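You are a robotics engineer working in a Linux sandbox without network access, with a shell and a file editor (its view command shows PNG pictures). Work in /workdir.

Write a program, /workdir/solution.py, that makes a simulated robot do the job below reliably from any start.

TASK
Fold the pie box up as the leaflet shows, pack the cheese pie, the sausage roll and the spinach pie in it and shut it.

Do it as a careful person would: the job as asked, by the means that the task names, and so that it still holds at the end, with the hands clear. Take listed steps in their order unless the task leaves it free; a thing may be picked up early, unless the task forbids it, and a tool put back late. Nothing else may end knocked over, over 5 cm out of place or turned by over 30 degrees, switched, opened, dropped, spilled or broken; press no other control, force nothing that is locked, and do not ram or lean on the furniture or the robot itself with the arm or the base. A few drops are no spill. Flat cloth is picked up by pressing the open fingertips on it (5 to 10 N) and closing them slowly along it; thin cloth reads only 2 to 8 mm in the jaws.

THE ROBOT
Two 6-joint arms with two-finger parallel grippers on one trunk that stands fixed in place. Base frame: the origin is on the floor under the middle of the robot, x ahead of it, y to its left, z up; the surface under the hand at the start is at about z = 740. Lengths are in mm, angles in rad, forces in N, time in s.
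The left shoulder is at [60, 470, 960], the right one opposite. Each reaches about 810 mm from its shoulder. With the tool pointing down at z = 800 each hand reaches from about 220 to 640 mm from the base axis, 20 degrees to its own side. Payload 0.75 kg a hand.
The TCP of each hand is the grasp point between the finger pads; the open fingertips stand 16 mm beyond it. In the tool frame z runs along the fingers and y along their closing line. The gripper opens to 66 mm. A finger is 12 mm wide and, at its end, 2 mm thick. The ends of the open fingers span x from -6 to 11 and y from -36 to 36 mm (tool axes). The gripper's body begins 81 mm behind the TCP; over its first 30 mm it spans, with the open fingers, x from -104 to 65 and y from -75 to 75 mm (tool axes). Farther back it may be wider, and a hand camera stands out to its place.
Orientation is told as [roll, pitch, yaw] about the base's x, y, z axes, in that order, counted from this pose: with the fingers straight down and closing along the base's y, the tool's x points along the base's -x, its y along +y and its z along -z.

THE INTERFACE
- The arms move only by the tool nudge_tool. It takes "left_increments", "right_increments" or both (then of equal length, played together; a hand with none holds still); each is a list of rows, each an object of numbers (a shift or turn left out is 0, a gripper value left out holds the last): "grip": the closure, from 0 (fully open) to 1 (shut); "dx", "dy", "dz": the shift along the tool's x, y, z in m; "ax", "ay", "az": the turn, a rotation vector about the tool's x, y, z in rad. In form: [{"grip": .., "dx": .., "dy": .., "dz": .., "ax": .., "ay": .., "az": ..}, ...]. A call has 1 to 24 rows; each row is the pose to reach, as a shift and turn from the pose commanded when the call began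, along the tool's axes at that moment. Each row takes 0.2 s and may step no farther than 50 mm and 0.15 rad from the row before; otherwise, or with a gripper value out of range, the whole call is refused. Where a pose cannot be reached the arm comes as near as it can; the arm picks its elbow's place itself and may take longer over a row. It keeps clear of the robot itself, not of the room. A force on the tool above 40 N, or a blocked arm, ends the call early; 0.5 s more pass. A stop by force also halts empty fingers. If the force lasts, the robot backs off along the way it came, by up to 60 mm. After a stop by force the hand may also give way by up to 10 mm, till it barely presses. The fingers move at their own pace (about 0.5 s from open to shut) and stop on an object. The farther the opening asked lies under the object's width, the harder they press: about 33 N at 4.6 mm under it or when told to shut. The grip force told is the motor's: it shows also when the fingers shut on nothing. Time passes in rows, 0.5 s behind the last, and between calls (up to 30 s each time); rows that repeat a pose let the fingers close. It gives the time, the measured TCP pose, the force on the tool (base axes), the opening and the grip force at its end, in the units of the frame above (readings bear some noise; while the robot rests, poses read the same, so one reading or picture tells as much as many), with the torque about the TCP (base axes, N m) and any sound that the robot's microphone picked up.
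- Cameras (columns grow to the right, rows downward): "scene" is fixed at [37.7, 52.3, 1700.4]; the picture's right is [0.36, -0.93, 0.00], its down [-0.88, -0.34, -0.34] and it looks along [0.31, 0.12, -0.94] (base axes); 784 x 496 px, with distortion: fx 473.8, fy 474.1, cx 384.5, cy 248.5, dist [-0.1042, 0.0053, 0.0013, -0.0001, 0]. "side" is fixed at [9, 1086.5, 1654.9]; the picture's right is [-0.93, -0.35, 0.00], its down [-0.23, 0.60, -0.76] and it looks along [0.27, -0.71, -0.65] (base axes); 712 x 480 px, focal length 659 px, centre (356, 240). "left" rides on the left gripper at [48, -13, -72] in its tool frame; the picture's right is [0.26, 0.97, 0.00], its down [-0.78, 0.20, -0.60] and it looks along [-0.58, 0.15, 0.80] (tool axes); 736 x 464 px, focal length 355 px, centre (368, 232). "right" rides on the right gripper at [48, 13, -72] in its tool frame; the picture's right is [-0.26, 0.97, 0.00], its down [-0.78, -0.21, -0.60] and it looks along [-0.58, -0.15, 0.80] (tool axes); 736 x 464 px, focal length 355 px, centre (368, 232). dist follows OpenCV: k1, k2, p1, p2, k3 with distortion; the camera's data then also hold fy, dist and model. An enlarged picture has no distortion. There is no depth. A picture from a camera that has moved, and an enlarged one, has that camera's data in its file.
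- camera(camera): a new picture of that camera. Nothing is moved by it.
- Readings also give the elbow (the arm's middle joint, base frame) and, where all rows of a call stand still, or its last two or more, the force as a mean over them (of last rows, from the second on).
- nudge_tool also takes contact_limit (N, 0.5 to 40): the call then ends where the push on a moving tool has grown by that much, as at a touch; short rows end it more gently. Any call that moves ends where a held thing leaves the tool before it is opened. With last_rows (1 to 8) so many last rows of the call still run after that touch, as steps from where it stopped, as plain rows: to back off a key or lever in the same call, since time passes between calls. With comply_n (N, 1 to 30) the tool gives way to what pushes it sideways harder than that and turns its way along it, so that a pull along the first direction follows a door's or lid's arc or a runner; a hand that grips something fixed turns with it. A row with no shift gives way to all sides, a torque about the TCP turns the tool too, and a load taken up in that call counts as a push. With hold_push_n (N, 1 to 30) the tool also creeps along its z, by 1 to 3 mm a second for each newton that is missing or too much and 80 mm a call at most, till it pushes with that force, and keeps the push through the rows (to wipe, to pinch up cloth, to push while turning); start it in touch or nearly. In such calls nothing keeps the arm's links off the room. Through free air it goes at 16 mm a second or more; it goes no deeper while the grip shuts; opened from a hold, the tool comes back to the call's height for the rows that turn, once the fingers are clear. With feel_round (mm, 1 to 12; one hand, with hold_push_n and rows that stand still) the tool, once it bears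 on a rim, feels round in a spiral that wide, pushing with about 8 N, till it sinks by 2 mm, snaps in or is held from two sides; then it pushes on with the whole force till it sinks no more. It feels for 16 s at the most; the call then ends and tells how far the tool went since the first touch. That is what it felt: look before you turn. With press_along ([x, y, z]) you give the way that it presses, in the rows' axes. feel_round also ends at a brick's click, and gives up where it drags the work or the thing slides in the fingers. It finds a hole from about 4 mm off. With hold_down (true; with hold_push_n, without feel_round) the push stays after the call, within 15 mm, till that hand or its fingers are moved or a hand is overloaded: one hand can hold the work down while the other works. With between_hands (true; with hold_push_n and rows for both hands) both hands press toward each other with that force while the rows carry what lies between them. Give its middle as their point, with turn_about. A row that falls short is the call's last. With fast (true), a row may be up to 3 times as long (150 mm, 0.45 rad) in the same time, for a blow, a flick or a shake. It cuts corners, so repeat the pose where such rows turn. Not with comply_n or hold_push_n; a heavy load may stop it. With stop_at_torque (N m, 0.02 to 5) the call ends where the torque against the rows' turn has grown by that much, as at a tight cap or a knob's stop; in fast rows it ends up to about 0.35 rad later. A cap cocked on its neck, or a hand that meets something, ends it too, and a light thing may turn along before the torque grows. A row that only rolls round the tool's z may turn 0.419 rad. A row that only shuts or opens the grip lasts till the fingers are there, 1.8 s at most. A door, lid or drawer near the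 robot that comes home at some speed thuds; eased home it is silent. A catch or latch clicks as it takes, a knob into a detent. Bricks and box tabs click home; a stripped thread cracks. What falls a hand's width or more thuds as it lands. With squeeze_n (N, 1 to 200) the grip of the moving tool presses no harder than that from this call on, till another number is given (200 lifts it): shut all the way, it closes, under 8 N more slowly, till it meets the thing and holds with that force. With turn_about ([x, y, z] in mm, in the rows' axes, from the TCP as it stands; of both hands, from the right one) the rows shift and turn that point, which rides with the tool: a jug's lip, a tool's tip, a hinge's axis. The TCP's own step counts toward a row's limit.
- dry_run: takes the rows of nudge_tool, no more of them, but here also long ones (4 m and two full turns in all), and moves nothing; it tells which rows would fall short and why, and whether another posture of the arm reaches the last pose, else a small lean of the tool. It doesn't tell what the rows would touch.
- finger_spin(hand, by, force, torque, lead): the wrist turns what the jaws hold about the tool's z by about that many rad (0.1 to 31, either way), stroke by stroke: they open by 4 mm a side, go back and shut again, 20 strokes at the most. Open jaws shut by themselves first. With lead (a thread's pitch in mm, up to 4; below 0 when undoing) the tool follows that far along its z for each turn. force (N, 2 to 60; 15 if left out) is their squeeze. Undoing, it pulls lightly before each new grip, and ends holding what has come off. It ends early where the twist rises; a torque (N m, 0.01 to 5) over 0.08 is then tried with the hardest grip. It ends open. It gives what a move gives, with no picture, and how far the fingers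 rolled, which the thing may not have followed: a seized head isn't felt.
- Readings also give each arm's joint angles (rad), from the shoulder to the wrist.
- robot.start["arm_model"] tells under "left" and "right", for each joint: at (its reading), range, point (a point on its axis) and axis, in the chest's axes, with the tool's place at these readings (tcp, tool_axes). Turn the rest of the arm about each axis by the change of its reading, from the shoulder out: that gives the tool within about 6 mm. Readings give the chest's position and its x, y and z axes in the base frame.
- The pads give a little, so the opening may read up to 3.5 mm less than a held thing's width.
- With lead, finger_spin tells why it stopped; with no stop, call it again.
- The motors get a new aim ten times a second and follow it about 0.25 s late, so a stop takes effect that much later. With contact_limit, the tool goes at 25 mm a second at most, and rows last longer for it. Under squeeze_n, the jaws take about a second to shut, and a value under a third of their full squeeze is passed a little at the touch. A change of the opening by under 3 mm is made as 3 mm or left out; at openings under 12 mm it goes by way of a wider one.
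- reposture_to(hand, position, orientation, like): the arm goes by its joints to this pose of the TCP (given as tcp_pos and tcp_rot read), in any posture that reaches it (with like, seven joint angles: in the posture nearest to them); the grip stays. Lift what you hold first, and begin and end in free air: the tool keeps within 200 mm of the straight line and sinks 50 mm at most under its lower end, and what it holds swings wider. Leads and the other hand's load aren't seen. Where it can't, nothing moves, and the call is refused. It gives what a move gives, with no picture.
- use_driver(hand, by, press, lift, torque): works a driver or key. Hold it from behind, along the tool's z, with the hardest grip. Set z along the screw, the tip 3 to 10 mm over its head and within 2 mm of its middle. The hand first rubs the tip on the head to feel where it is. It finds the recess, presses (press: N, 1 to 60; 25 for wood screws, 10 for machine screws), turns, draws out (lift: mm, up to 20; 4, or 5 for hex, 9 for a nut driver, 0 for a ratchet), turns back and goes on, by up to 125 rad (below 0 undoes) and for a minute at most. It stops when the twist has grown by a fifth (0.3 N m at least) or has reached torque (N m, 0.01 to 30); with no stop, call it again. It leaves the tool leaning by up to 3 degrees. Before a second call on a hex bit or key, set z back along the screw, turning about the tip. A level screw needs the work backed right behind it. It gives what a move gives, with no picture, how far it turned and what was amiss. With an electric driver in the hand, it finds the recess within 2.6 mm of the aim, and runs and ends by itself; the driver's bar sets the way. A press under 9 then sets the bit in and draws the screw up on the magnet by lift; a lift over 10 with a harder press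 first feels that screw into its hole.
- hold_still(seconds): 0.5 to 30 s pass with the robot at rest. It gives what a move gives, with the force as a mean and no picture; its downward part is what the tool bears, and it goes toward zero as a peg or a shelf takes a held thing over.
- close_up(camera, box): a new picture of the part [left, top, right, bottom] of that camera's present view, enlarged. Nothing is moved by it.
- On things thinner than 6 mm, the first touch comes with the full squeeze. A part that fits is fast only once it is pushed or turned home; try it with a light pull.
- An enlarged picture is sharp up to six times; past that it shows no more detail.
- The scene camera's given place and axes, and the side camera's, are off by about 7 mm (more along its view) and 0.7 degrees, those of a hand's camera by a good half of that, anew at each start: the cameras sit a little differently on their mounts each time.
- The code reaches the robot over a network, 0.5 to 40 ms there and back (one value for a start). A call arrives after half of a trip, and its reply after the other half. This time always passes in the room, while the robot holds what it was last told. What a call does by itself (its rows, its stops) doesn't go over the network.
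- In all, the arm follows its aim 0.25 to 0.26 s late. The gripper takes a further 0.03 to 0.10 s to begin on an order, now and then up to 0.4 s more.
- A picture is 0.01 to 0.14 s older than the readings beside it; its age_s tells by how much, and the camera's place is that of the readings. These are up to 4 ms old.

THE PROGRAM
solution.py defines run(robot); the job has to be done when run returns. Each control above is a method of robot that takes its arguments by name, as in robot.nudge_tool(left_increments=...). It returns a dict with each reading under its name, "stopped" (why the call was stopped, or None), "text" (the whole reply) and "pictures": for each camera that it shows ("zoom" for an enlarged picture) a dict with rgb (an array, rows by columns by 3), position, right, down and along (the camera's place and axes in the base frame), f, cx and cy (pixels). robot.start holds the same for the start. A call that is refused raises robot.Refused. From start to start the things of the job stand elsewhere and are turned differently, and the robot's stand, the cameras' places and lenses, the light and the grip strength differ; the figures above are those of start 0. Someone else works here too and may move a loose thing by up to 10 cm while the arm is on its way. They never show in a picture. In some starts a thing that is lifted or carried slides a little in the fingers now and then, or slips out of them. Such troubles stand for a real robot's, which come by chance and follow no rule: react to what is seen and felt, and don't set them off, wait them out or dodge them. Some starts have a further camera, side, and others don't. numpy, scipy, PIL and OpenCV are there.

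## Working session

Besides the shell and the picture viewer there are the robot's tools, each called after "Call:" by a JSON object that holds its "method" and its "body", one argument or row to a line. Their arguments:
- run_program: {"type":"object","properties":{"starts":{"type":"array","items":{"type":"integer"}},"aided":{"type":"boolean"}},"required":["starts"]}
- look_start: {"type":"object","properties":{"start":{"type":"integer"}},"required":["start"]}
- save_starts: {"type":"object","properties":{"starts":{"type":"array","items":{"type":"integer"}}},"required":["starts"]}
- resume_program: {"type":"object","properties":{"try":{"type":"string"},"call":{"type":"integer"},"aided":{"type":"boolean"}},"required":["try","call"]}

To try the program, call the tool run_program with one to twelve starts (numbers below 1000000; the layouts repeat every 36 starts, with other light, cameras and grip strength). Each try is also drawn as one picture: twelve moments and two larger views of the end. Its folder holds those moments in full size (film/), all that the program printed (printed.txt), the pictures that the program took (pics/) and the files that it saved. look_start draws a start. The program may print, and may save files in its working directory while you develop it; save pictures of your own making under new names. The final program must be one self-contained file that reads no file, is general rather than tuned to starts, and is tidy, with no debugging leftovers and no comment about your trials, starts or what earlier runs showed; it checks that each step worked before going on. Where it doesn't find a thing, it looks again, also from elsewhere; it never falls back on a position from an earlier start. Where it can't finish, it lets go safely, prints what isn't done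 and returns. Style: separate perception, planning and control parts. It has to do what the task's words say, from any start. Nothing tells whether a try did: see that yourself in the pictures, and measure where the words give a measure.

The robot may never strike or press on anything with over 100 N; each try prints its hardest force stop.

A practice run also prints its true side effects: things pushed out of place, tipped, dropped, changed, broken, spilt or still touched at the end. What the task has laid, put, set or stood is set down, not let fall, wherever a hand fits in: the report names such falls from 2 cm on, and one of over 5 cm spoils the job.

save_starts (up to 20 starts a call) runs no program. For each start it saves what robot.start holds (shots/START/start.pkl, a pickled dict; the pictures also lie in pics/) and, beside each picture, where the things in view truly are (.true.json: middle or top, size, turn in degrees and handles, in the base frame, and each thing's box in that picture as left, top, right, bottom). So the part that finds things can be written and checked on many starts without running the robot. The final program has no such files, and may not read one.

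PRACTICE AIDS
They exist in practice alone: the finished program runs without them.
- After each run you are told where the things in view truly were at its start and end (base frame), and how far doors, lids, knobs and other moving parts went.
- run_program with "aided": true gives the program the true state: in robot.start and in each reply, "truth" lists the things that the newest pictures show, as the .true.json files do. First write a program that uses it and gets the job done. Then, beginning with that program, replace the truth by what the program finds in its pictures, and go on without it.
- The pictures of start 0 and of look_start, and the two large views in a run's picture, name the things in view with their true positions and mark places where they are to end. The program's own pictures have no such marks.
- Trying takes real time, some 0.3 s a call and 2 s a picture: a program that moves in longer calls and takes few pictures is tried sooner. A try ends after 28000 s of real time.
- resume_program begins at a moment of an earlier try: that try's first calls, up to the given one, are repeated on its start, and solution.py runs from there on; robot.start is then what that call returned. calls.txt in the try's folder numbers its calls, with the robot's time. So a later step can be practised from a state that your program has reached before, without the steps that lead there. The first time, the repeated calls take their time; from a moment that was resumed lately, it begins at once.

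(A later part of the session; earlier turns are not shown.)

```bash
cd /workdir && cat dev/x0.py dev/x1.py dev/x2.py dev/e11.py dev/e12.py
```

```text
# ---------------------------------------------------------------- dev helpers
import pickle, time
np.set_printoptions(precision=1, suppress=True, linewidth=200)
_LOG=open('log.txt','w')
def log(*a):
    _LOG.write(' '.join(str(x) for x in a)+'\n'); _LOG.flush()
SH={'front wall':'FW','back wall':'BW','left front ear':'LFE','right front ear':'RFE','left back ear':'LBE','right back ear':'RBE','left outer wall':'LO','right outer wall':'RO','left wall top':'LT','right wall top':'RT','left inner wall':'LI','right inner wall':'RI','lid':'LID','left lid wing':'LW','right lid wing':'RW','tuck flap':'TK'}
def tr(r):
    o=[]
    for t in r.get('truth',[]):
        n=t['name']
        if n=='pie box': o.insert(0,'box(%d,%d,%d,%d)%s'%(*t['centre'][:2],t['centre'][2]-741,t['yaw'],' TILT%d'%t['tilt'] if t['tilt'] else ''))
        elif n.startswith('pie box') and 'now' in t and abs(t['now'])>3.5: o.append('%s=%d'%(SH.get(n[8:],n[8:]),t['now']))
    return ' '.join(o[:1]+sorted(o[1:]))
_B=[None]
HELD=[None]
def truebox(m):
    if HELD[0] is not None: return HELD[0]
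    t=[t for t in m.reply['truth'] if t['name']=='pie box']
    if t: _B[0]=on_table(*t[0]['centre'][:2],rad(t[0]['yaw']))
    return _B[0]
def sh(m,h,tag='',off=(2,0,16)):
    B=truebox(m); p=m.pose(h); a=m.meant(h); snd=[l for l in m.reply['text'].split('\n') if any(k in l for k in('sound','click','reach','clear','heard'))]
    log('%s t%.0f %s tip%s lag%s F%s w%.0f'%(tag,m.reply['time_s'],h[0],B.inverse()(p(off)),B.R.T@(p.p-a.p),B.R.T@m.force(h),m.width(h)),tr(m.reply),(m.reply['stopped'] or '')[:60],*snd)
_CAM={}
def cam(m,c):
    if c not in _CAM: _CAM[c]=m.robot.start['pictures'].get(c) or m.robot.camera(camera=c)['pictures'][c]
    return _CAM[c]
def zoom(m,c,P,half):
    d=cam(m,c)
    R=np.array([d['right'],d['down'],d['along']]); q=R@(np.array(P)-d['position']); H,W=d['rgb'].shape[:2]
    x=d['f']*q[0]/q[2]+d['cx']; y=d['f']*q[1]/q[2]+d['cy']; h=min(d['f']*half/q[2],H/2-1,W/3-1)
    x=np.clip(x,1.5*h,W-1.5*h); y=np.clip(y,h,H-h)
    return m.robot.close_up(camera=c,box=[int(x-h*1.5),int(y-h),int(x+h*1.5),int(y+h)])
def shot(m,cam='side',at=(0,0,50),half=170): return zoom(m,cam,truebox(m)(at),half)
def tool(B,tip,lean,tilt,spin=0.0,off=(2,0,16)):
    """tool in box frame; lean = azimuth (deg) toward which the top leans"""
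    l=vec(np.cos(rad(lean)),np.sin(rad(lean)),0); z=-l*np.sin(rad(tilt))-UP*np.cos(rad(tilt)); y=l*np.cos(rad(tilt))-UP*np.sin(rad(tilt))
    R=np.stack([np.cross(y,z),y,z],1)@turn((0,0,rad(spin)))
    return B@Pose(np.array(tip,float)-R@np.array(off,float),R)
half=[(0,-111.5),(5.3,-112.9),(8.7,-116.2),(11,-122.7),(88.5,-122.7),(89.5,-120.8),(118,-119),(143,-105),(143,-64.7),(139,-60),(155.5,-59.4),(155.6,-56.3),(222.3,-53.3),(222.5,-43),(224,-41),(224,-21),(222.5,-19),(222.5,19),(224,21),(224,41),(222.5,43),(222.3,53.3),(155.6,56.3),(155.5,59.4),(139,60),(143,64.8),(143,105),(118,119),(89.5,121),(88,123),(83.5,123.3),(83.7,124.5),(91.7,125.8),(101.3,130),(111.7,137.6),(120,146.3),(128,156.3),(138.1,172),(138.1,212.4),(83.5,232),(83,236.8),(78.7,237),(78.7,273),(76.4,282.5),(71,289.2),(65,293.5),(56.5,295),(0,295)]
OUT=np.array(half+[(-u,v) for u,v in half[::-1]],float)
def _samp(O,step=4):
    P=[];N=[]
    for a,b in zip(O,np.roll(O,-1,0)):
        L=np.linalg.norm(b-a)
        if L<4: continue
        n=max(1,int(L/step)); t=(b-a)/L
        for k in range(n): P.append(a+(b-a)*(k+.5)/n); N.append([t[1],-t[0]])
    return np.array(P),np.array(N)
def pnp(d,Bx):
    P,N=_samp(OUT); NO=len(P); mc=map_coordinates
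    for su in(1,-1):
        for sv in(1,-1):
            S=np.array([(84.6,18.7),(88.1,18.7),(88.1,43.2),(84.6,43.2)])*[su,sv]
            p,n=_samp(S[::-1] if su*sv>0 else S,3); P=np.vstack([P,p]); N=np.vstack([N,n])
    im=cv2.GaussianBlur(d['rgb'].astype(np.float32),(0,0),0.8); s=im.sum(2)+3
    ch=(im[...,0]-im[...,2])/s; dark=cv2.dilate((s<0.55*np.percentile(s,75)).astype(np.uint8),np.ones((5,5),np.uint8)); dark=cv2.morphologyEx(dark,cv2.MORPH_OPEN,np.ones((13,13),np.uint8))
    R0=nearest_rotation(np.array([d['right'],d['down'],d['along']])); t0=np.array(d['position']); B=Bx.R
    X=Bx(np.c_[P,np.full(len(P),1.5)]); X2=X+np.c_[N,np.zeros(len(N))]@B.T; T=np.c_[-N[:,1],N[:,0],np.zeros(len(N))]@B.T
    def pr(x,X):
        q=(X-t0-x[:3])@(R0@turn(x[3:]/200).T).T; return q[:,:2]/np.maximum(q[:,2:],1)*d['f']+[d['cx'],d['cy']]-0.5
    x=np.zeros(6)
    for rng in(45,35,25,18,12,8,5,4,3,3):
        p=pr(x,X); t=pr(x,X+T)-p; t/=np.linalg.norm(t,axis=1)[:,None]+1e-9; n=np.c_[t[:,1],-t[:,0]]; n*=np.sign(((pr(x,X2)-p)*n).sum(1))[:,None]
        k=np.arange(-rng-2,rng+2.1,0.5); q=p[:,None]+k[None,:,None]*n[:,None]
        pro=mc(ch,[q[...,1],q[...,0]],order=1,cval=np.nan); dk=mc(dark,[q[...,1],q[...,0]],order=0,cval=1)
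        g=pro[:,:-4]-pro[:,4:]; g[~np.isfinite(g)|(dk[:,:-4]+dk[:,4:]>0)]=0
        g=g*np.exp(-0.5*(k[2:-2]/rng)**2)
        j=g.argmax(1); ok=(g.max(1)>0.02)&(j>0)&(j<g.shape[1]-1)&(dk[:,dk.shape[1]//2]==0)
        if rng>12: ok[NO:]=False
        jj=np.clip(j,1,g.shape[1]-2); i=np.arange(len(j)); a,b,c=g[i,jj-1],g[i,jj],g[i,jj+1]
        off=k[2:-2][jj]+0.25*(a-c)/np.minimum(a-2*b+c,-1e-9); tg=p+off[:,None]*n
        f=lambda x:np.r_[((pr(x,X[ok])-tg[ok])*n[ok]).sum(1),x/15*max(1,rng/6)*0.3]
        r=least_squares(f,x,loss='cauchy',f_scale=max(0.5,rng/6)); x=r.x
    C=np.linalg.inv(r.jac.T@r.jac)*0.25
    return Pose(t0,R0.T),Pose(t0+x[:3],turn(x[3:]/200)@R0.T),C,ok.sum(),np.median(np.abs(r.fun[:-6]))
def fit_arm(arm,obs):
    S=np.r_[rad([.4,.4,.4,2,2,2]),3,3,3,[.007]*3,2,2,2,[.007]*3]; piv=Pose(arm.shoulder)
    def put(x):
        x=x*S; arm.offsets=x[:6]; arm.mount=small_pose(x[6:12]); arm.stand=piv@small_pose(x[12:])@piv.inverse()
    def res(x):
        put(x); o=[x]
        for q,rel,true,C in obs:
            c=arm.pose(q)@rel@arm.mount; e=np.r_[true.p-c.p,200*turn_vector(true.R@c.R.T)]
            o.append(np.linalg.solve(np.linalg.cholesky(C+np.eye(6)*0.9**2),e))
        return np.concatenate(o)
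    r=least_squares(res,np.zeros(18)); put(r.x); return r
def save_cal(m): return {h:(a.offsets.tolist(),[a.mount.p.tolist(),turn_vector(a.mount.R).tolist()],[a.stand.p.tolist(),turn_vector(a.stand.R).tolist()]) for h,a in m.arms.items()}
def load_cal(m,c):
    for h,a in m.arms.items(): a.offsets=np.array(c[h][0]); a.mount=Pose(c[h][1][0],turn(c[h][1][1])); a.stand=Pose(c[h][2][0],turn(c[h][2][1]))
def parkq(m,h):
    a=m.arms[h]; return a.posture(Pose((330,a.side*430,1020),FINGERS_DOWN))
def park(m,*hs,grip=None): m.play({h:m.swing(h,parkq(m,h)) for h in hs},{h:grip for h in hs})
def calibrate(m):
    B=truebox(m); I=Pose()
    for h in HANDS:
        arm=m.arms[h]; obs=[]; C0=B((0,50,0)); az=deg(np.arctan2(*(arm.shoulder-C0)[1::-1]))
        for spin,dl,tilt in((-190,35,25),(-140,-40,35),(-90,0,5),(-60,45,35),(0,-30,20),(50,10,35)):
            best=None
            for back in range(0,300,20):
                T=tool(I,(0,0,0),az+dl,tilt,spin); al=T.R@unit((-0.35,0,0.93))
                c=C0+al/al[2]*230+unit((arm.shoulder-C0)*[1,1,0])*back
                T=Pose(c-T.R@vec(48,0,-72),T.R); q=arm.posture(T)
                if arm.ease(q)>0.1 and 250<T.p[0]<520: best=q; break
            if best is None: log('no pose',h,spin); continue
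            m.play({h:m.swing(h,best)+[best]},{h:0}); d=m.robot.camera(camera=h)['pictures'][h]
            c0,c,C,n,med=pnp(d,B); log(h,spin,back,best,n,'%.2f'%med,'lag',m.pose(h).p-m.meant(h).p)
            if n>50 and med<0.5: obs.append((arm.q.copy(),arm.nominal(arm.q).inverse()@c0,c,C))
        r=fit_arm(arm,obs); log(h,'off',deg(arm.offsets),'mount',arm.mount.p,'rms %.2f'%np.sqrt(np.mean(r.fun[18:]**2)))
        park(m,h)
    log('CAL=',save_cal(m))
TN={'front wall':'front','back wall':'back','lid':'lid','tuck flap':'tuck'}
for _s in('left','right'): TN.update({_s+' front ear':_s+' front ear',_s+' back ear':_s+' back ear',_s+' outer wall':_s+' outer',_s+' wall top':_s+' top',_s+' inner wall':_s+' inner',_s+' lid wing':_s+' wing'})
_A={}
def truestate(m):
    for t in m.reply.get('truth',[]):
        if t['name'][8:] in TN: _A[TN[t['name'][8:]]]=t['now']
    return Box(truebox(m),_A)
THINGS={'leaflet':frustum((660,760,-60,400,TABLE),(800,820,-60,400,TABLE+300),40)}
def space(m,h,box=None):
    o=OTHER[h]; return Space(m.arms[h],{**THINGS,**{'other '+n:s for n,s in arm_parts(m.arms[o],m.arms[o].q,m.width(o)).items()}},box or truestate(m))
def near(sp,q,width,lim=6,touch=('table',)):
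    parts=Solids(arm_parts(sp.arm,q,width)); g=parts.gaps(sp.solids); o=[]
    for j,n in enumerate(sp.solids.names):
        if n in touch: g[[p.endswith('finger') for p in parts.names],j]=99
        if g[:,j].min()<lim: o.append('%s/%s:%d'%(n.replace(' ','_'),parts.names[g[:,j].argmin()].replace('plus ','+').replace('minus ','-'),g[:,j].min()))
    return o
def sh(m,h,tag='',off=(2,0,16)):
    S=truestate(m); B=S.pose; p=m.pose(h); a=m.meant(h); snd=[l[:150] for l in m.reply['text'].split('\n') if any(k in l for k in('sound','click','reach','clear','heard'))]
    f=lambda v:'[%s]'%' '.join('%.0f'%x for x in v)
    log('%s t%.0f %s tip%s lag%s F%s'%(tag,m.reply['time_s'],h[0],f(B.inverse()(p(off))),f(B.R.T@(p.p-a.p)),f(B.R.T@m.force(h))),tr(m.reply),*near(space(m,h),m.arms[h].q,m.width(h)),(m.reply['stopped'] or '')[:70],*snd)
    if 'out of reach' in m.reply['text']: raise Trouble('reach')
def run(robot):
    m=Motion(robot); load_cal(m,CAL); robot.camera(camera='scene'); m.wait(0.5)
    try: go(m)
    except Trouble as e: log('TROUBLE',e)
def expect(m,pose=None,**ang): pass
I0=on_table(0,0,0)
def check(m,h,qs,width):
    sp=space(m,h,Box(I0))
    for q in qs:
        g=sp.nearest(q,width,('table',))
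        if g[0]<2: raise Trouble('would hit %s at %s'%(g,m.arms[h].pose(q).p))
def goto(m,h,T,grip=None,over=False):
    a=m.arms[h]; q=a.posture(T,slack=0.25,over=over) if isinstance(T,Pose) else T
    if q is None: raise Trouble('unreachable %s'%T.p)
    if q[4]*m.goal[h][4]<0: goto(m,h,a.gate(q[4]>0),grip); m.reposture(h,a.gate(q[4]<0)); log('flip',a.q,m.reply['time_s'])
    m.regain(h); w=m.width(h) if grip is None else max(m.width(h),66*(1-grip)); check(m,h,[q],w)
    r=space(m,h).route(m.goal[h],q,w)
    if r is None: raise Trouble('no route %s %s'%(space(m,h).nearest(q,w),space(m,h).nearest(m.goal[h],w)))
    return m.play({h:m.swing(h,*r)},{h:grip})
def home(m,h,grip=None): goto(m,h,m.arms[h].home,grip)
def mv(m,h,*P,step=30,rest=0,grip=None,tip=TIP,**k):
    qs=m.line(h,*P,step=step,rest=rest,tip=np.array(tip,float)); check(m,h,qs,m.width(h)); return m.play({h:qs},{h:grip},**k)
def press(m,h,F=10,rows=6,**k): return m.move(h,m.meant(h),rest=rows,hold_push_n=F,press=-UP,**k)
def lift(m,h,d,**k): return mv(m,h,m.meant(h)+np.array(d,float),**k)
def hold_at(m,h,at,lean,tilt,s,F=10,grip=1):
    B=truebox(m); f=lambda w=12: tool(B,(*at,w),lean,tilt,s)
    goto(m,h,f(30),grip); mv(m,h,f()); press(m,h,F,hold_down=True); sh(m,h,'hold')
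def turn2(m,at,vias,F=5,tilt=30,spin=180,lean={'left':40,'right':-105}):
    B=truebox(m)
    def T(h,V,w): return tool(I0,V((*at[h],w))-vec(0,0,TABLE),lean[h],tilt,spin)
    for h in HANDS: goto(m,h,T(h,B,30),1); mv(m,h,T(h,B,12))
    m.play({h:[m.goal[h]]*7 for h in HANDS},hold_push_n=F,press=-UP)
    for h in HANDS: sh(m,h,'down')
    for V in vias:
        n=int(max(B.gap(V)[0],B.gap(V)[1]*200)/12)+1; w={h:m.meant(h)((2,0,16))[2]-TABLE for h in HANDS}
        rows={h:m.postures(h,[T(h,B.toward(V,(i+1)/n),w[h]) for i in range(n)]) for h in HANDS}
        for h in HANDS: check(m,h,rows[h][-1:],0)
        m.play(rows,hold_push_n=F,press=-UP); B=V
        for h in HANDS: sh(m,h,'drag')
    expect(m,vias[-1]); m.play({h:m.line(h,m.meant(h)+vec(0,0,50)) for h in HANDS})
    for h in HANDS: sh(m,h,'off')
def flap(m,h,hinge,lean,tilt,s,of=(2,0,16)):
    """pose of a finger tip given in polar terms about a hinge"""
    B=truebox(m); o=vec(np.cos(rad(lean)),np.sin(rad(lean)),0); H=vec(*hinge,1)
    return lambda r,a,t=tilt,dz=0,az=lean: tool(B,H+o*r*np.cos(rad(a))+UP*(r*np.sin(rad(a))+dz),az,t,s,of)
def scoop(m,h,hinge,lean,tilt,L,s,over=6,gap=12,hs=(0,12,24,40,54),X=14,R=None):
    of=(2,34 if s==0 else -34,16); f=flap(m,h,hinge,lean,tilt,s,of); inw=-truebox(m).R@vec(np.cos(rad(lean)),np.sin(rad(lean)),0); R=R or L
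    goto(m,h,f(L+gap,0,dz=30),0); mv(m,h,f(L+gap,0,dz=9)); press(m,h,2); sh(m,h,'s-down',of)
    w0=m.meant(h)(of)[2]-TABLE-1
    mv(m,h,f(L-over,0,dz=w0),step=3,rest=1,hold_push_n=2,press=-UP,tip=of); sh(m,h,'slid',of)
    T=m.meant(h); arc=lambda c:(R-np.sqrt(R*R-max(c-4,0)**2)+X*(1-np.exp(-c/14))+0.08*c)*inw+c*UP
    for c0,c1 in zip(hs,hs[1:]):
        mv(m,h,*[T+arc(c) for c in np.linspace(c0,c1,4)[1:]],tip=of); sh(m,h,'arc%d'%c1,of)
    return f,of
def path(m,h,f,pts,of=(2,0,16),n=6,**k):
    for a,b in zip(pts,pts[1:]):
        mv(m,h,*[f(*(np.array(a)+(np.array(b)-np.array(a))*(i+1)/n)) for i in range(n)],tip=of,**k); sh(m,h,'at%s'%list(b),of)
def tipshot(m,h,of,half=40):
    s=1 if h=='left' else -1; R=nearest_rotation(np.array([[0.26*s,0.97,0],[-0.78,0.2*s,-0.6],[-0.58,0.15*s,0.8]])); q=R@(np.array(of)-vec(48,-13*s,-72)); x,y=355*q[:2]/q[2]+(368,232)
    m.robot.close_up(camera=h,box=[int(x-half*1.5),int(y-half),int(x+half*1.5),int(y+half)])
def ramp(a,b,n): return [a+(b-a)*(i+1)/n for i in range(n)]
def bear(m,h,F,tip=TIP,q=None,n=4,**k):
    a=m.arms[h]; return m.play({h:ramp(m.goal[h],a.loaded(a.q if q is None else q,F,np.array(tip,float)),n)},**k)
def unload(m,h,d=(0,0,25)):
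    a=m.arms[h]; rows=ramp(m.goal[h],a.q.copy(),2); g=m.goal[h]; m.goal[h]=a.q.copy(); rows+=m.line(h,a.pose()+vec(*d),step=15); m.goal[h]=g; m.play({h:rows})
def hold2(m,h,at,lean,tilt,s,F=20,side=0.25):
    B=truebox(m); f=lambda w: tool(B,(*at,w),lean,tilt,s)
    goto(m,h,f(30),1); mv(m,h,f(3),step=14); d=-UP-side*B.R@vec(np.cos(rad(lean)),np.sin(rad(lean)),0)
    bear(m,h,d*F*0.6,q=m.goal[h]); k=0.8
    for i in range(3):
        bear(m,h,d*F*k,n=2); sh(m,h,'hold%.2f'%k)
        if abs(m.force(h)[2]-F)<3: break
        k+=0.8*(F-m.force(h)[2])/F
def post(m,h,poses,tip=TIP):
    g=m.goal[h]; m.goal[h]=m.arms[h].q.copy()
    try: return m.postures(h,poses,np.array(tip,float))
    finally: m.goal[h]=g
def prime(m,h,name,at,tilt=8,s=0,N=13,down=9,top=52,verbose=0,stepa=4,co=0,sq=0):
    a=m.arms[h]; P=PANELS[name]; B=truebox(m); o=B.R@P.outward; L=(P.corners@P.outward).max()-P.hinge; lean=deg(np.arctan2(P.outward[1],P.outward[0]))
    of=vec(2,33 if s==0 else -33,16); E=P.outward*(P.hinge+L)+np.abs(P.axis)*at; f=lambda d,z:tool(B,E+P.outward*d+UP*z,lean,tilt,s,of)
    def rel(tag):
        S=truestate(m); p=S.frames()[name].inverse()(m.pose(h)((2,np.sign(of[1])*m.width(h)/2,16)))-E; F=S.frames()[name].R.T@m.force(h)
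        log(tag,'t%.1f ang %.1f  r%.1f side%.1f n%.1f  F r%.0f side%.0f n%.0f'%(m.reply['time_s'],S.angles[name],p@P.outward,p@P.axis,p[2],F@P.outward,F@P.axis,F[2]),'w%.1f g%.0f tilt%.0f'%(m.width(h),m.reply[h+'_finger_force'],deg(np.arcsin(-m.pose(h).R[:,2]@o))),S.pose.p[:2],m.reply['stopped'] or '')
    goto(m,h,f(10,25),0); mv(m,h,f(10,1),step=12,tip=of)
    bear(m,h,-UP*down*0.7,of,q=m.goal[h]); rel('down')
    T=m.pose(h); d=(T(of)-B(E))@o+3; qs=post(m,h,[T+o*-d*x for x in np.linspace(0,1,5)],of); F=-UP*down-o*down*0.8
    m.play({h:ramp(m.goal[h],a.loaded(qs[0],F,of),2)+[a.loaded(q,F,of) for q in qs[1:]]}); rel('slid')
    bear(m,h,-UP*down-o*(N+3),of); rel('edge')
    if sq: m.play({h:[m.goal[h]]},{h:1},squeeze_n=sq); rel('squeeze'); of=of*[1,m.width(h)/66,1]
    T=m.pose(h); ang=rad(np.r_[0,np.arange(stepa,top+1,stepa)]); e=lambda t:o*np.cos(t)+UP*np.sin(t)
    rows=[a.loaded(q,-e(t)*N,of) for q,t in zip(post(m,h,[Pose(T(of)+(e(t)-o)*L,turn(np.cross(o,UP)*t*co)@T.R)@Pose(-of) for t in ang],of),ang)]
    if verbose:
        m.play({h:ramp(m.goal[h],rows[0],3)}); rel('free')
        for i,r in enumerate(rows[1:]):
            m.play({h:[r]}); rel('arc')
            if i==3: m.wait(3); rel('wait')
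    else: m.play({h:ramp(m.goal[h],rows[0],2)+rows[1:]}); rel('up')
    if sq: m.play({h:[m.goal[h]]},{h:0},squeeze_n=200)
    unload(m,h,e(rad(top))*25); rel('off')
def onpanel(S,name,p,z,y):
    z=unit(vec(*z)); y=unit(vec(*y)); return S.frames()[name]@Pose(p,np.stack([np.cross(y,z),y,z],1))
def swingpanel(m,h,name,states,n=None,**k):
    """carry the pinched panel through box states"""
    g=states[0].frames()[name].inverse()@m.meant(h); P=[]
    for A,Bx in zip(states,states[1:]):
        c=int(max(abs(A.angles[x]-Bx.angles[x]) for x in PANELS)/5)+1
        for i in range(1,c+1): P.append(Box(A.pose.toward(Bx.pose,i/c),{x:A.angles[x]+(Bx.angles[x]-A.angles[x])*i/c for x in PANELS}).frames()[name]@g)
    return mv(m,h,*P,**k)

def eargrasp(sv,beta,at=(-119,87)):
    z=vec(np.cos(rad(beta)),-sv*np.sin(rad(beta)),0); y=vec(0,0,-sv); R=np.stack([np.cross(y,z),y,z],1); return Pose(vec(at[0],sv*at[1],1)-R@TIP,R)
def interp(rows,step=5):
    o=[]
    for a,b in zip(rows,rows[1:]):
        a=np.array(a,float); b=np.array(b,float); n=int(np.abs(b-a).max()/step)+1; o+=[a+(b-a)*(i+1)/n for i in range(n)]
    return o
def rollwall(m,wall,beta=27,top=145,dwell=10,end=None,test=None):
    h='left'; sv=1 if wall=='back' else -1; ear='left %s ear'%wall; S=truestate(m); B=S.pose; G=eargrasp(sv,beta)
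    T=lambda w,al,dz=2,B=B: Box(B,{wall:w,ear:al}).frames()[ear]@G+vec(0,0,dz)
    of=vec(2,sv*22,16); R=T(0,45).R; low=lambda u,z: Pose(B((u,sv*(87+(-119-u)*0.4),z))-R@of,R)
    goto(m,h,low(-165,30),1/3,over=True); sh(m,h,'pre',of); log(m.arms[h].q)
    mv(m,h,low(-160,7),low(-122,7),step=12,tip=of); sh(m,h,'under',of)
    mv(m,h,T(2,42),step=8,grip=1); mv(m,h,T(2,42),grip=1); sh(m,h,'shut'); shot(m,at=(-100,sv*80,30),half=120)
    sched=[(2,42),(20,36),(45,25),(70,12),(90,0),(110,-10),(135,-22),(top,-32)]
    for i,j in((0,2),(2,4),(4,6),(6,7)):
        mv(m,h,*[T(*x) for x in interp(sched[i:j+1],6)]); sh(m,h,'roll%d'%sched[j][0])
    m.wait(dwell); sh(m,h,'dwell'); shot(m,at=(-50,0,50),half=200)
    mv(m,h,*[T(*x) for x in interp([sched[-1],(110,-8),(85,0)],6)]); sh(m,h,'back'); expect(m,**{wall:85,ear:0})
    if test: test(T)
    if end:
        n=int(max(B.gap(end)[0],B.gap(end)[1]*200)/15)+1; mv(m,h,*[T(85,0,B=B.toward(end,(i+1)/n)) for i in range(n)]); expect(m,end); sh(m,h,'drag')
    mv(m,h,m.meant(h),grip=0.6); mv(m,h,m.meant(h)@Pose((0,0,-45))); sh(m,h,'free')
def wallgrasp(s,beta=30,u=45,r=42):
    z=vec(s*np.sin(rad(beta)),np.cos(rad(beta)),0); y=vec(0,0,-s); R=np.stack([np.cross(y,z),y,z],1); return Pose(vec(-s*u,-58.5-r,1)-R@TIP,R)
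def holdwall(m,side,**k):
    s=SIDES[side]; h=OTHER[side]; S=truestate(m); G=wallgrasp(s,**k); T=S.frames()['front']@G
    goto(m,h,T@Pose((0,0,-45)),0.4); mv(m,h,T,step=15); mv(m,h,T,grip=1); sh(m,h,'pinch')
    H=lambda B,w=90:Box(B,{'front':w}).frames()['front']@G
    mv(m,h,H(S.pose)); sh(m,h,'upright'); return H
def ftool(B,s,u,v,z,az,tilt,hd=-90,of=TIP):
    if s<0: az,hd=180-az,180-hd
    return tool(B,(s*u,v,z),az,tilt,az-90-hd,of)
def run_path(m,h,f,pts,tag='',step=8,of=TIP,**k):
    for a,b in zip(pts,pts[1:]):
        mv(m,h,*[f(*x) for x in interp([a,b],step)],tip=of,**k); sh(m,h,tag+str(list(b)).replace(' ',''),of)
def carry(m,h,H,B1):
    B=truebox(m); n=int(max(B.gap(B1)[0],B.gap(B1)[1]*200)/15)+1; mv(m,h,*[H(B.toward(B1,(i+1)/n))+vec(0,0,2) for i in range(n)],H(B1)); expect(m,B1); sh(m,h,'carry')
def ears(m,side,dwell=10):
    s=SIDES[side]; h=side; B=truebox(m); f=lambda *x:ftool(B,s,*x)
    P=[(175,90,50,0,52),(130,90,16,0,52),(128,28,16,0,50),(95,12,16,-5,36),(62,20,16,-40,30),(49,35,16,-52,30)]
    goto(m,h,f(*P[0]),1); run_path(m,h,f,P,'be',step=12)
    m.wait(dwell); sh(m,h,'dwell'); shot(m,'scene',(s*70,30,30),110)
    Q=[P[-1],(45,10,30,-45,27),(60,-15,85,-10,27)]
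    run_path(m,h,f,Q,step=15); expect(m,**{side+' back ear':85})
    P=[Q[-1],(122,-85,85,15,22),(120,-85,35,15,22),(120,-40,35,15,22),(92,-20,35,10,20),(62,-22,35,10,20),(52,-33,35,15,20)]
    run_path(m,h,f,P,'fe',step=15)
    m.wait(dwell); sh(m,h,'dwell'); shot(m,'scene',(s*70,-30,30),110)
    run_path(m,h,f,[P[-1],(48,-22,50,15,20),(60,-20,100,0,25)],step=15); expect(m,**{side+' front ear':85})
def tilted(B,s,phi,piv=155):
    p=vec(-s*piv,0,0); R=turn((0,-s*rad(phi),0)); return B@Pose(p-R@p,R)
def carry(m,h,H,*Bs):
    B=truebox(m); P=[]
    for B1 in Bs:
        n=int(max(B.gap(B1)[0],B.gap(B1)[1]*300)/15)+1; P+=[H(B.toward(B1,(i+1)/n)) for i in range(n)]; B=B1
    mv(m,h,*P); HELD[0]=B; sh(m,h,'carry')
def stroke(m,h,s,pts,tag='',each=True):
    """rows of (u,v,z,az,tilt,hd,w): inner finger tip"""
    B=truebox(m); pts=[np.r_[p,0][:7] for p in pts]; R=[];G=[]
    def T(p): return ftool(B,s,*p[:6],of=vec(2,-s*p[6]/2,16))
    for a,b in zip(pts,pts[1:]):
        n=int(max(T(a).gap(T(b))[0]/10,T(a).gap(T(b))[1]/0.09,abs(a[6]-b[6])/12))+1; P=[a+(b-a)*(i+1)/n for i in range(n)]
        qs=m.postures(h,[T(p) for p in P]); check(m,h,qs,b[6]); dense(m,h,qs,[p[6] for p in P]); m.play({h:qs},{h:[1-p[6]/66 for p in P]}); sh(m,h,tag+str([int(x) for x in b]).replace(' ',''),(2,-s*m.width(h)/2,16))

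def ept(m,ear,a,r,h,off):
    S=Box(Pose(),truestate(m).angles); s=PANELS[ear].outward[0]; sv=1 if 'back' in ear else -1
    return tuple(S.but({ear:a}).frames()[ear]((s*(88.5+r),sv*(58.5+h),1-off))*[s,1,1])
def droop(m):
    W=HELD[0]@PANELS['front'].folded(rad(90)); HELD[0]=W@PANELS['front'].folded(rad(truestate(m).angles['front'])).inverse()
def ears(m,side,dwell=8):
    s=SIDES[side]; h=side; B=truebox(m); e=side+' back ear'; o=(-22,52,-100,30); o2=(-28,50,-100,30)
    P=[ept(m,e,0,85,60,26)+o,ept(m,e,0,42,35,24)+o,ept(m,e,0,42,34,3)+o,ept(m,e,35,42,33,3)+o,ept(m,e,70,42,32,3)+o,ept(m,e,110,42,32,3)+o2,ept(m,e,148,42,32,3)+o2]
    Q=[(140,-82,85,0,42,-95),(130,-80,28,0,42,-95),(126,-38,28,0,42,-95),(103,-19,28,0,44,-95),(75,-18,28,5,46,-95),(55,-32,30,15,48,-95)]
    T=ftool(B,s,*P[0][:6],of=vec(2,-s*15,16)); goto(m,h,T,1-30/66); stroke(m,h,s,P,'be')
    m.wait(dwell); sh(m,h,'dwell'); shot(m,'scene',(s*70,30,30),110)
    stroke(m,h,s,[P[-1],(80,8,62)+o2,(125,-15,85,-15,46,-95,0),Q[0]]); expect(m,**{side+' back ear':85})
    stroke(m,h,s,Q,'fe')
    m.wait(dwell); sh(m,h,'dwell'); shot(m,'scene',(s*70,-30,30),110)
    stroke(m,h,s,[Q[-1],(78,-18,50,0,46,-95),(130,-25,80,-10,44,-95)]); expect(m,**{side+' front ear':85})
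def dense(m,h,qs,ws):
    sp=space(m,h); g=np.min([Solids(arm_parts(sp.arm,q,w)).gaps(sp.solids).min(0) for q,w in zip(qs,ws)],0)
    o=['%s:%d'%(n,x) for n,x in zip(sp.solids.names,g) if x<16 and any(k in n for k in('wing','lid','other','deck'))]
    mg=min(min(np.minimum(q-sp.arm.comfort(q)[0],sp.arm.comfort(q)[1]-q)) for q in qs)
    if o or mg<0.15: log('    near',*o,'mg %.2f'%mg)

def chain(m,side):
    s=SIDES[side]; h=side; B=truebox(m); o=(10,44,-122) if s>0 else (-25,46,-90)
    P=[(265,-25,10)+o,(255,-25,-42)+o,(212,-25,-42)+o,(208,-25,-10)+o,(196,-25,18)+o,(165,-25,42)+o,(128,-25,52)+o,(98,-22,55)+o]
    goto(m,h,ftool(B,s,*P[0]),1); stroke(m,h,s,P,'up'); shot(m,'scene',(s*90,0,50),130); expect(m,**{side+' outer':85})
    Q=[P[-1],(95,-20,98,-5*(1-s)*2,46,-95-5*s,55),(55,-18,98,-20,40,-90,66),(42,-15,70,-40,24,-90,66),(48,-12,42,-60,15,-90,52),(70,-10,25,-75,12,-90,25)]
    stroke(m,h,s,Q[:4],'over'); shot(m,'scene',(s*90,0,50),130); stroke(m,h,s,Q[3:],'down'); shot(m,'scene',(s*90,0,50),130)
    T=ftool(B,s,88.5,-8,22,-85,12,-90); mv(m,h,T,rest=5,grip=1,squeeze_n=15); sh(m,h,'squeeze'); log(m.width(h),m.reply['text'][-300:])
    mv(m,h,T,grip=0.65,squeeze_n=200); mv(m,h,ftool(B,s,92,-20,95,-40,22,-90)); sh(m,h,'off'); shot(m,'scene',(s*90,0,50),130)
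def go(m):
    home(m,'right'); expect(m,left_back_ear=22)
    rollwall(m,'back',end=on_table(420,200,rad(-108)))
    goto(m,'left',tool(truebox(m),(-155,-85,60),180,7,0),0); m.robot.camera(camera='scene')
    hold2(m,'right',(115,-88),0,32,180,F=22)
    prime(m,'left','left front ear',-85,N=9,down=9,co=0.35,stepa=5,top=60,tilt=7); expect(m,left_front_ear=22)
    unload(m,'right',(0,-20,50)); home(m,'right')
    rollwall(m,'front',end=on_table(350,200,rad(-105)))
    home(m,'left'); m.robot.camera(camera='scene'); m.wait(1); sh(m,'left'); shot(m,at=(0,0,80),half=220)
def go(m):
    H=holdwall(m,'right',u=35,beta=25); expect(m,front=90); B=on_table(385,150,rad(-102)); carry(m,'left',H,tilted(truebox(m),1,10,140),tilted(B,1,18,140)); ears(m,'right')
    goto(m,'right',ftool(truebox(m),1,270,-20,40,10,44,-122)); carry(m,'left',H,tilted(on_table(365,90,rad(-92)),1,14,140)); chain(m,'right'); m.robot.camera(camera='scene'); m.wait(1); sh(m,'right')
```

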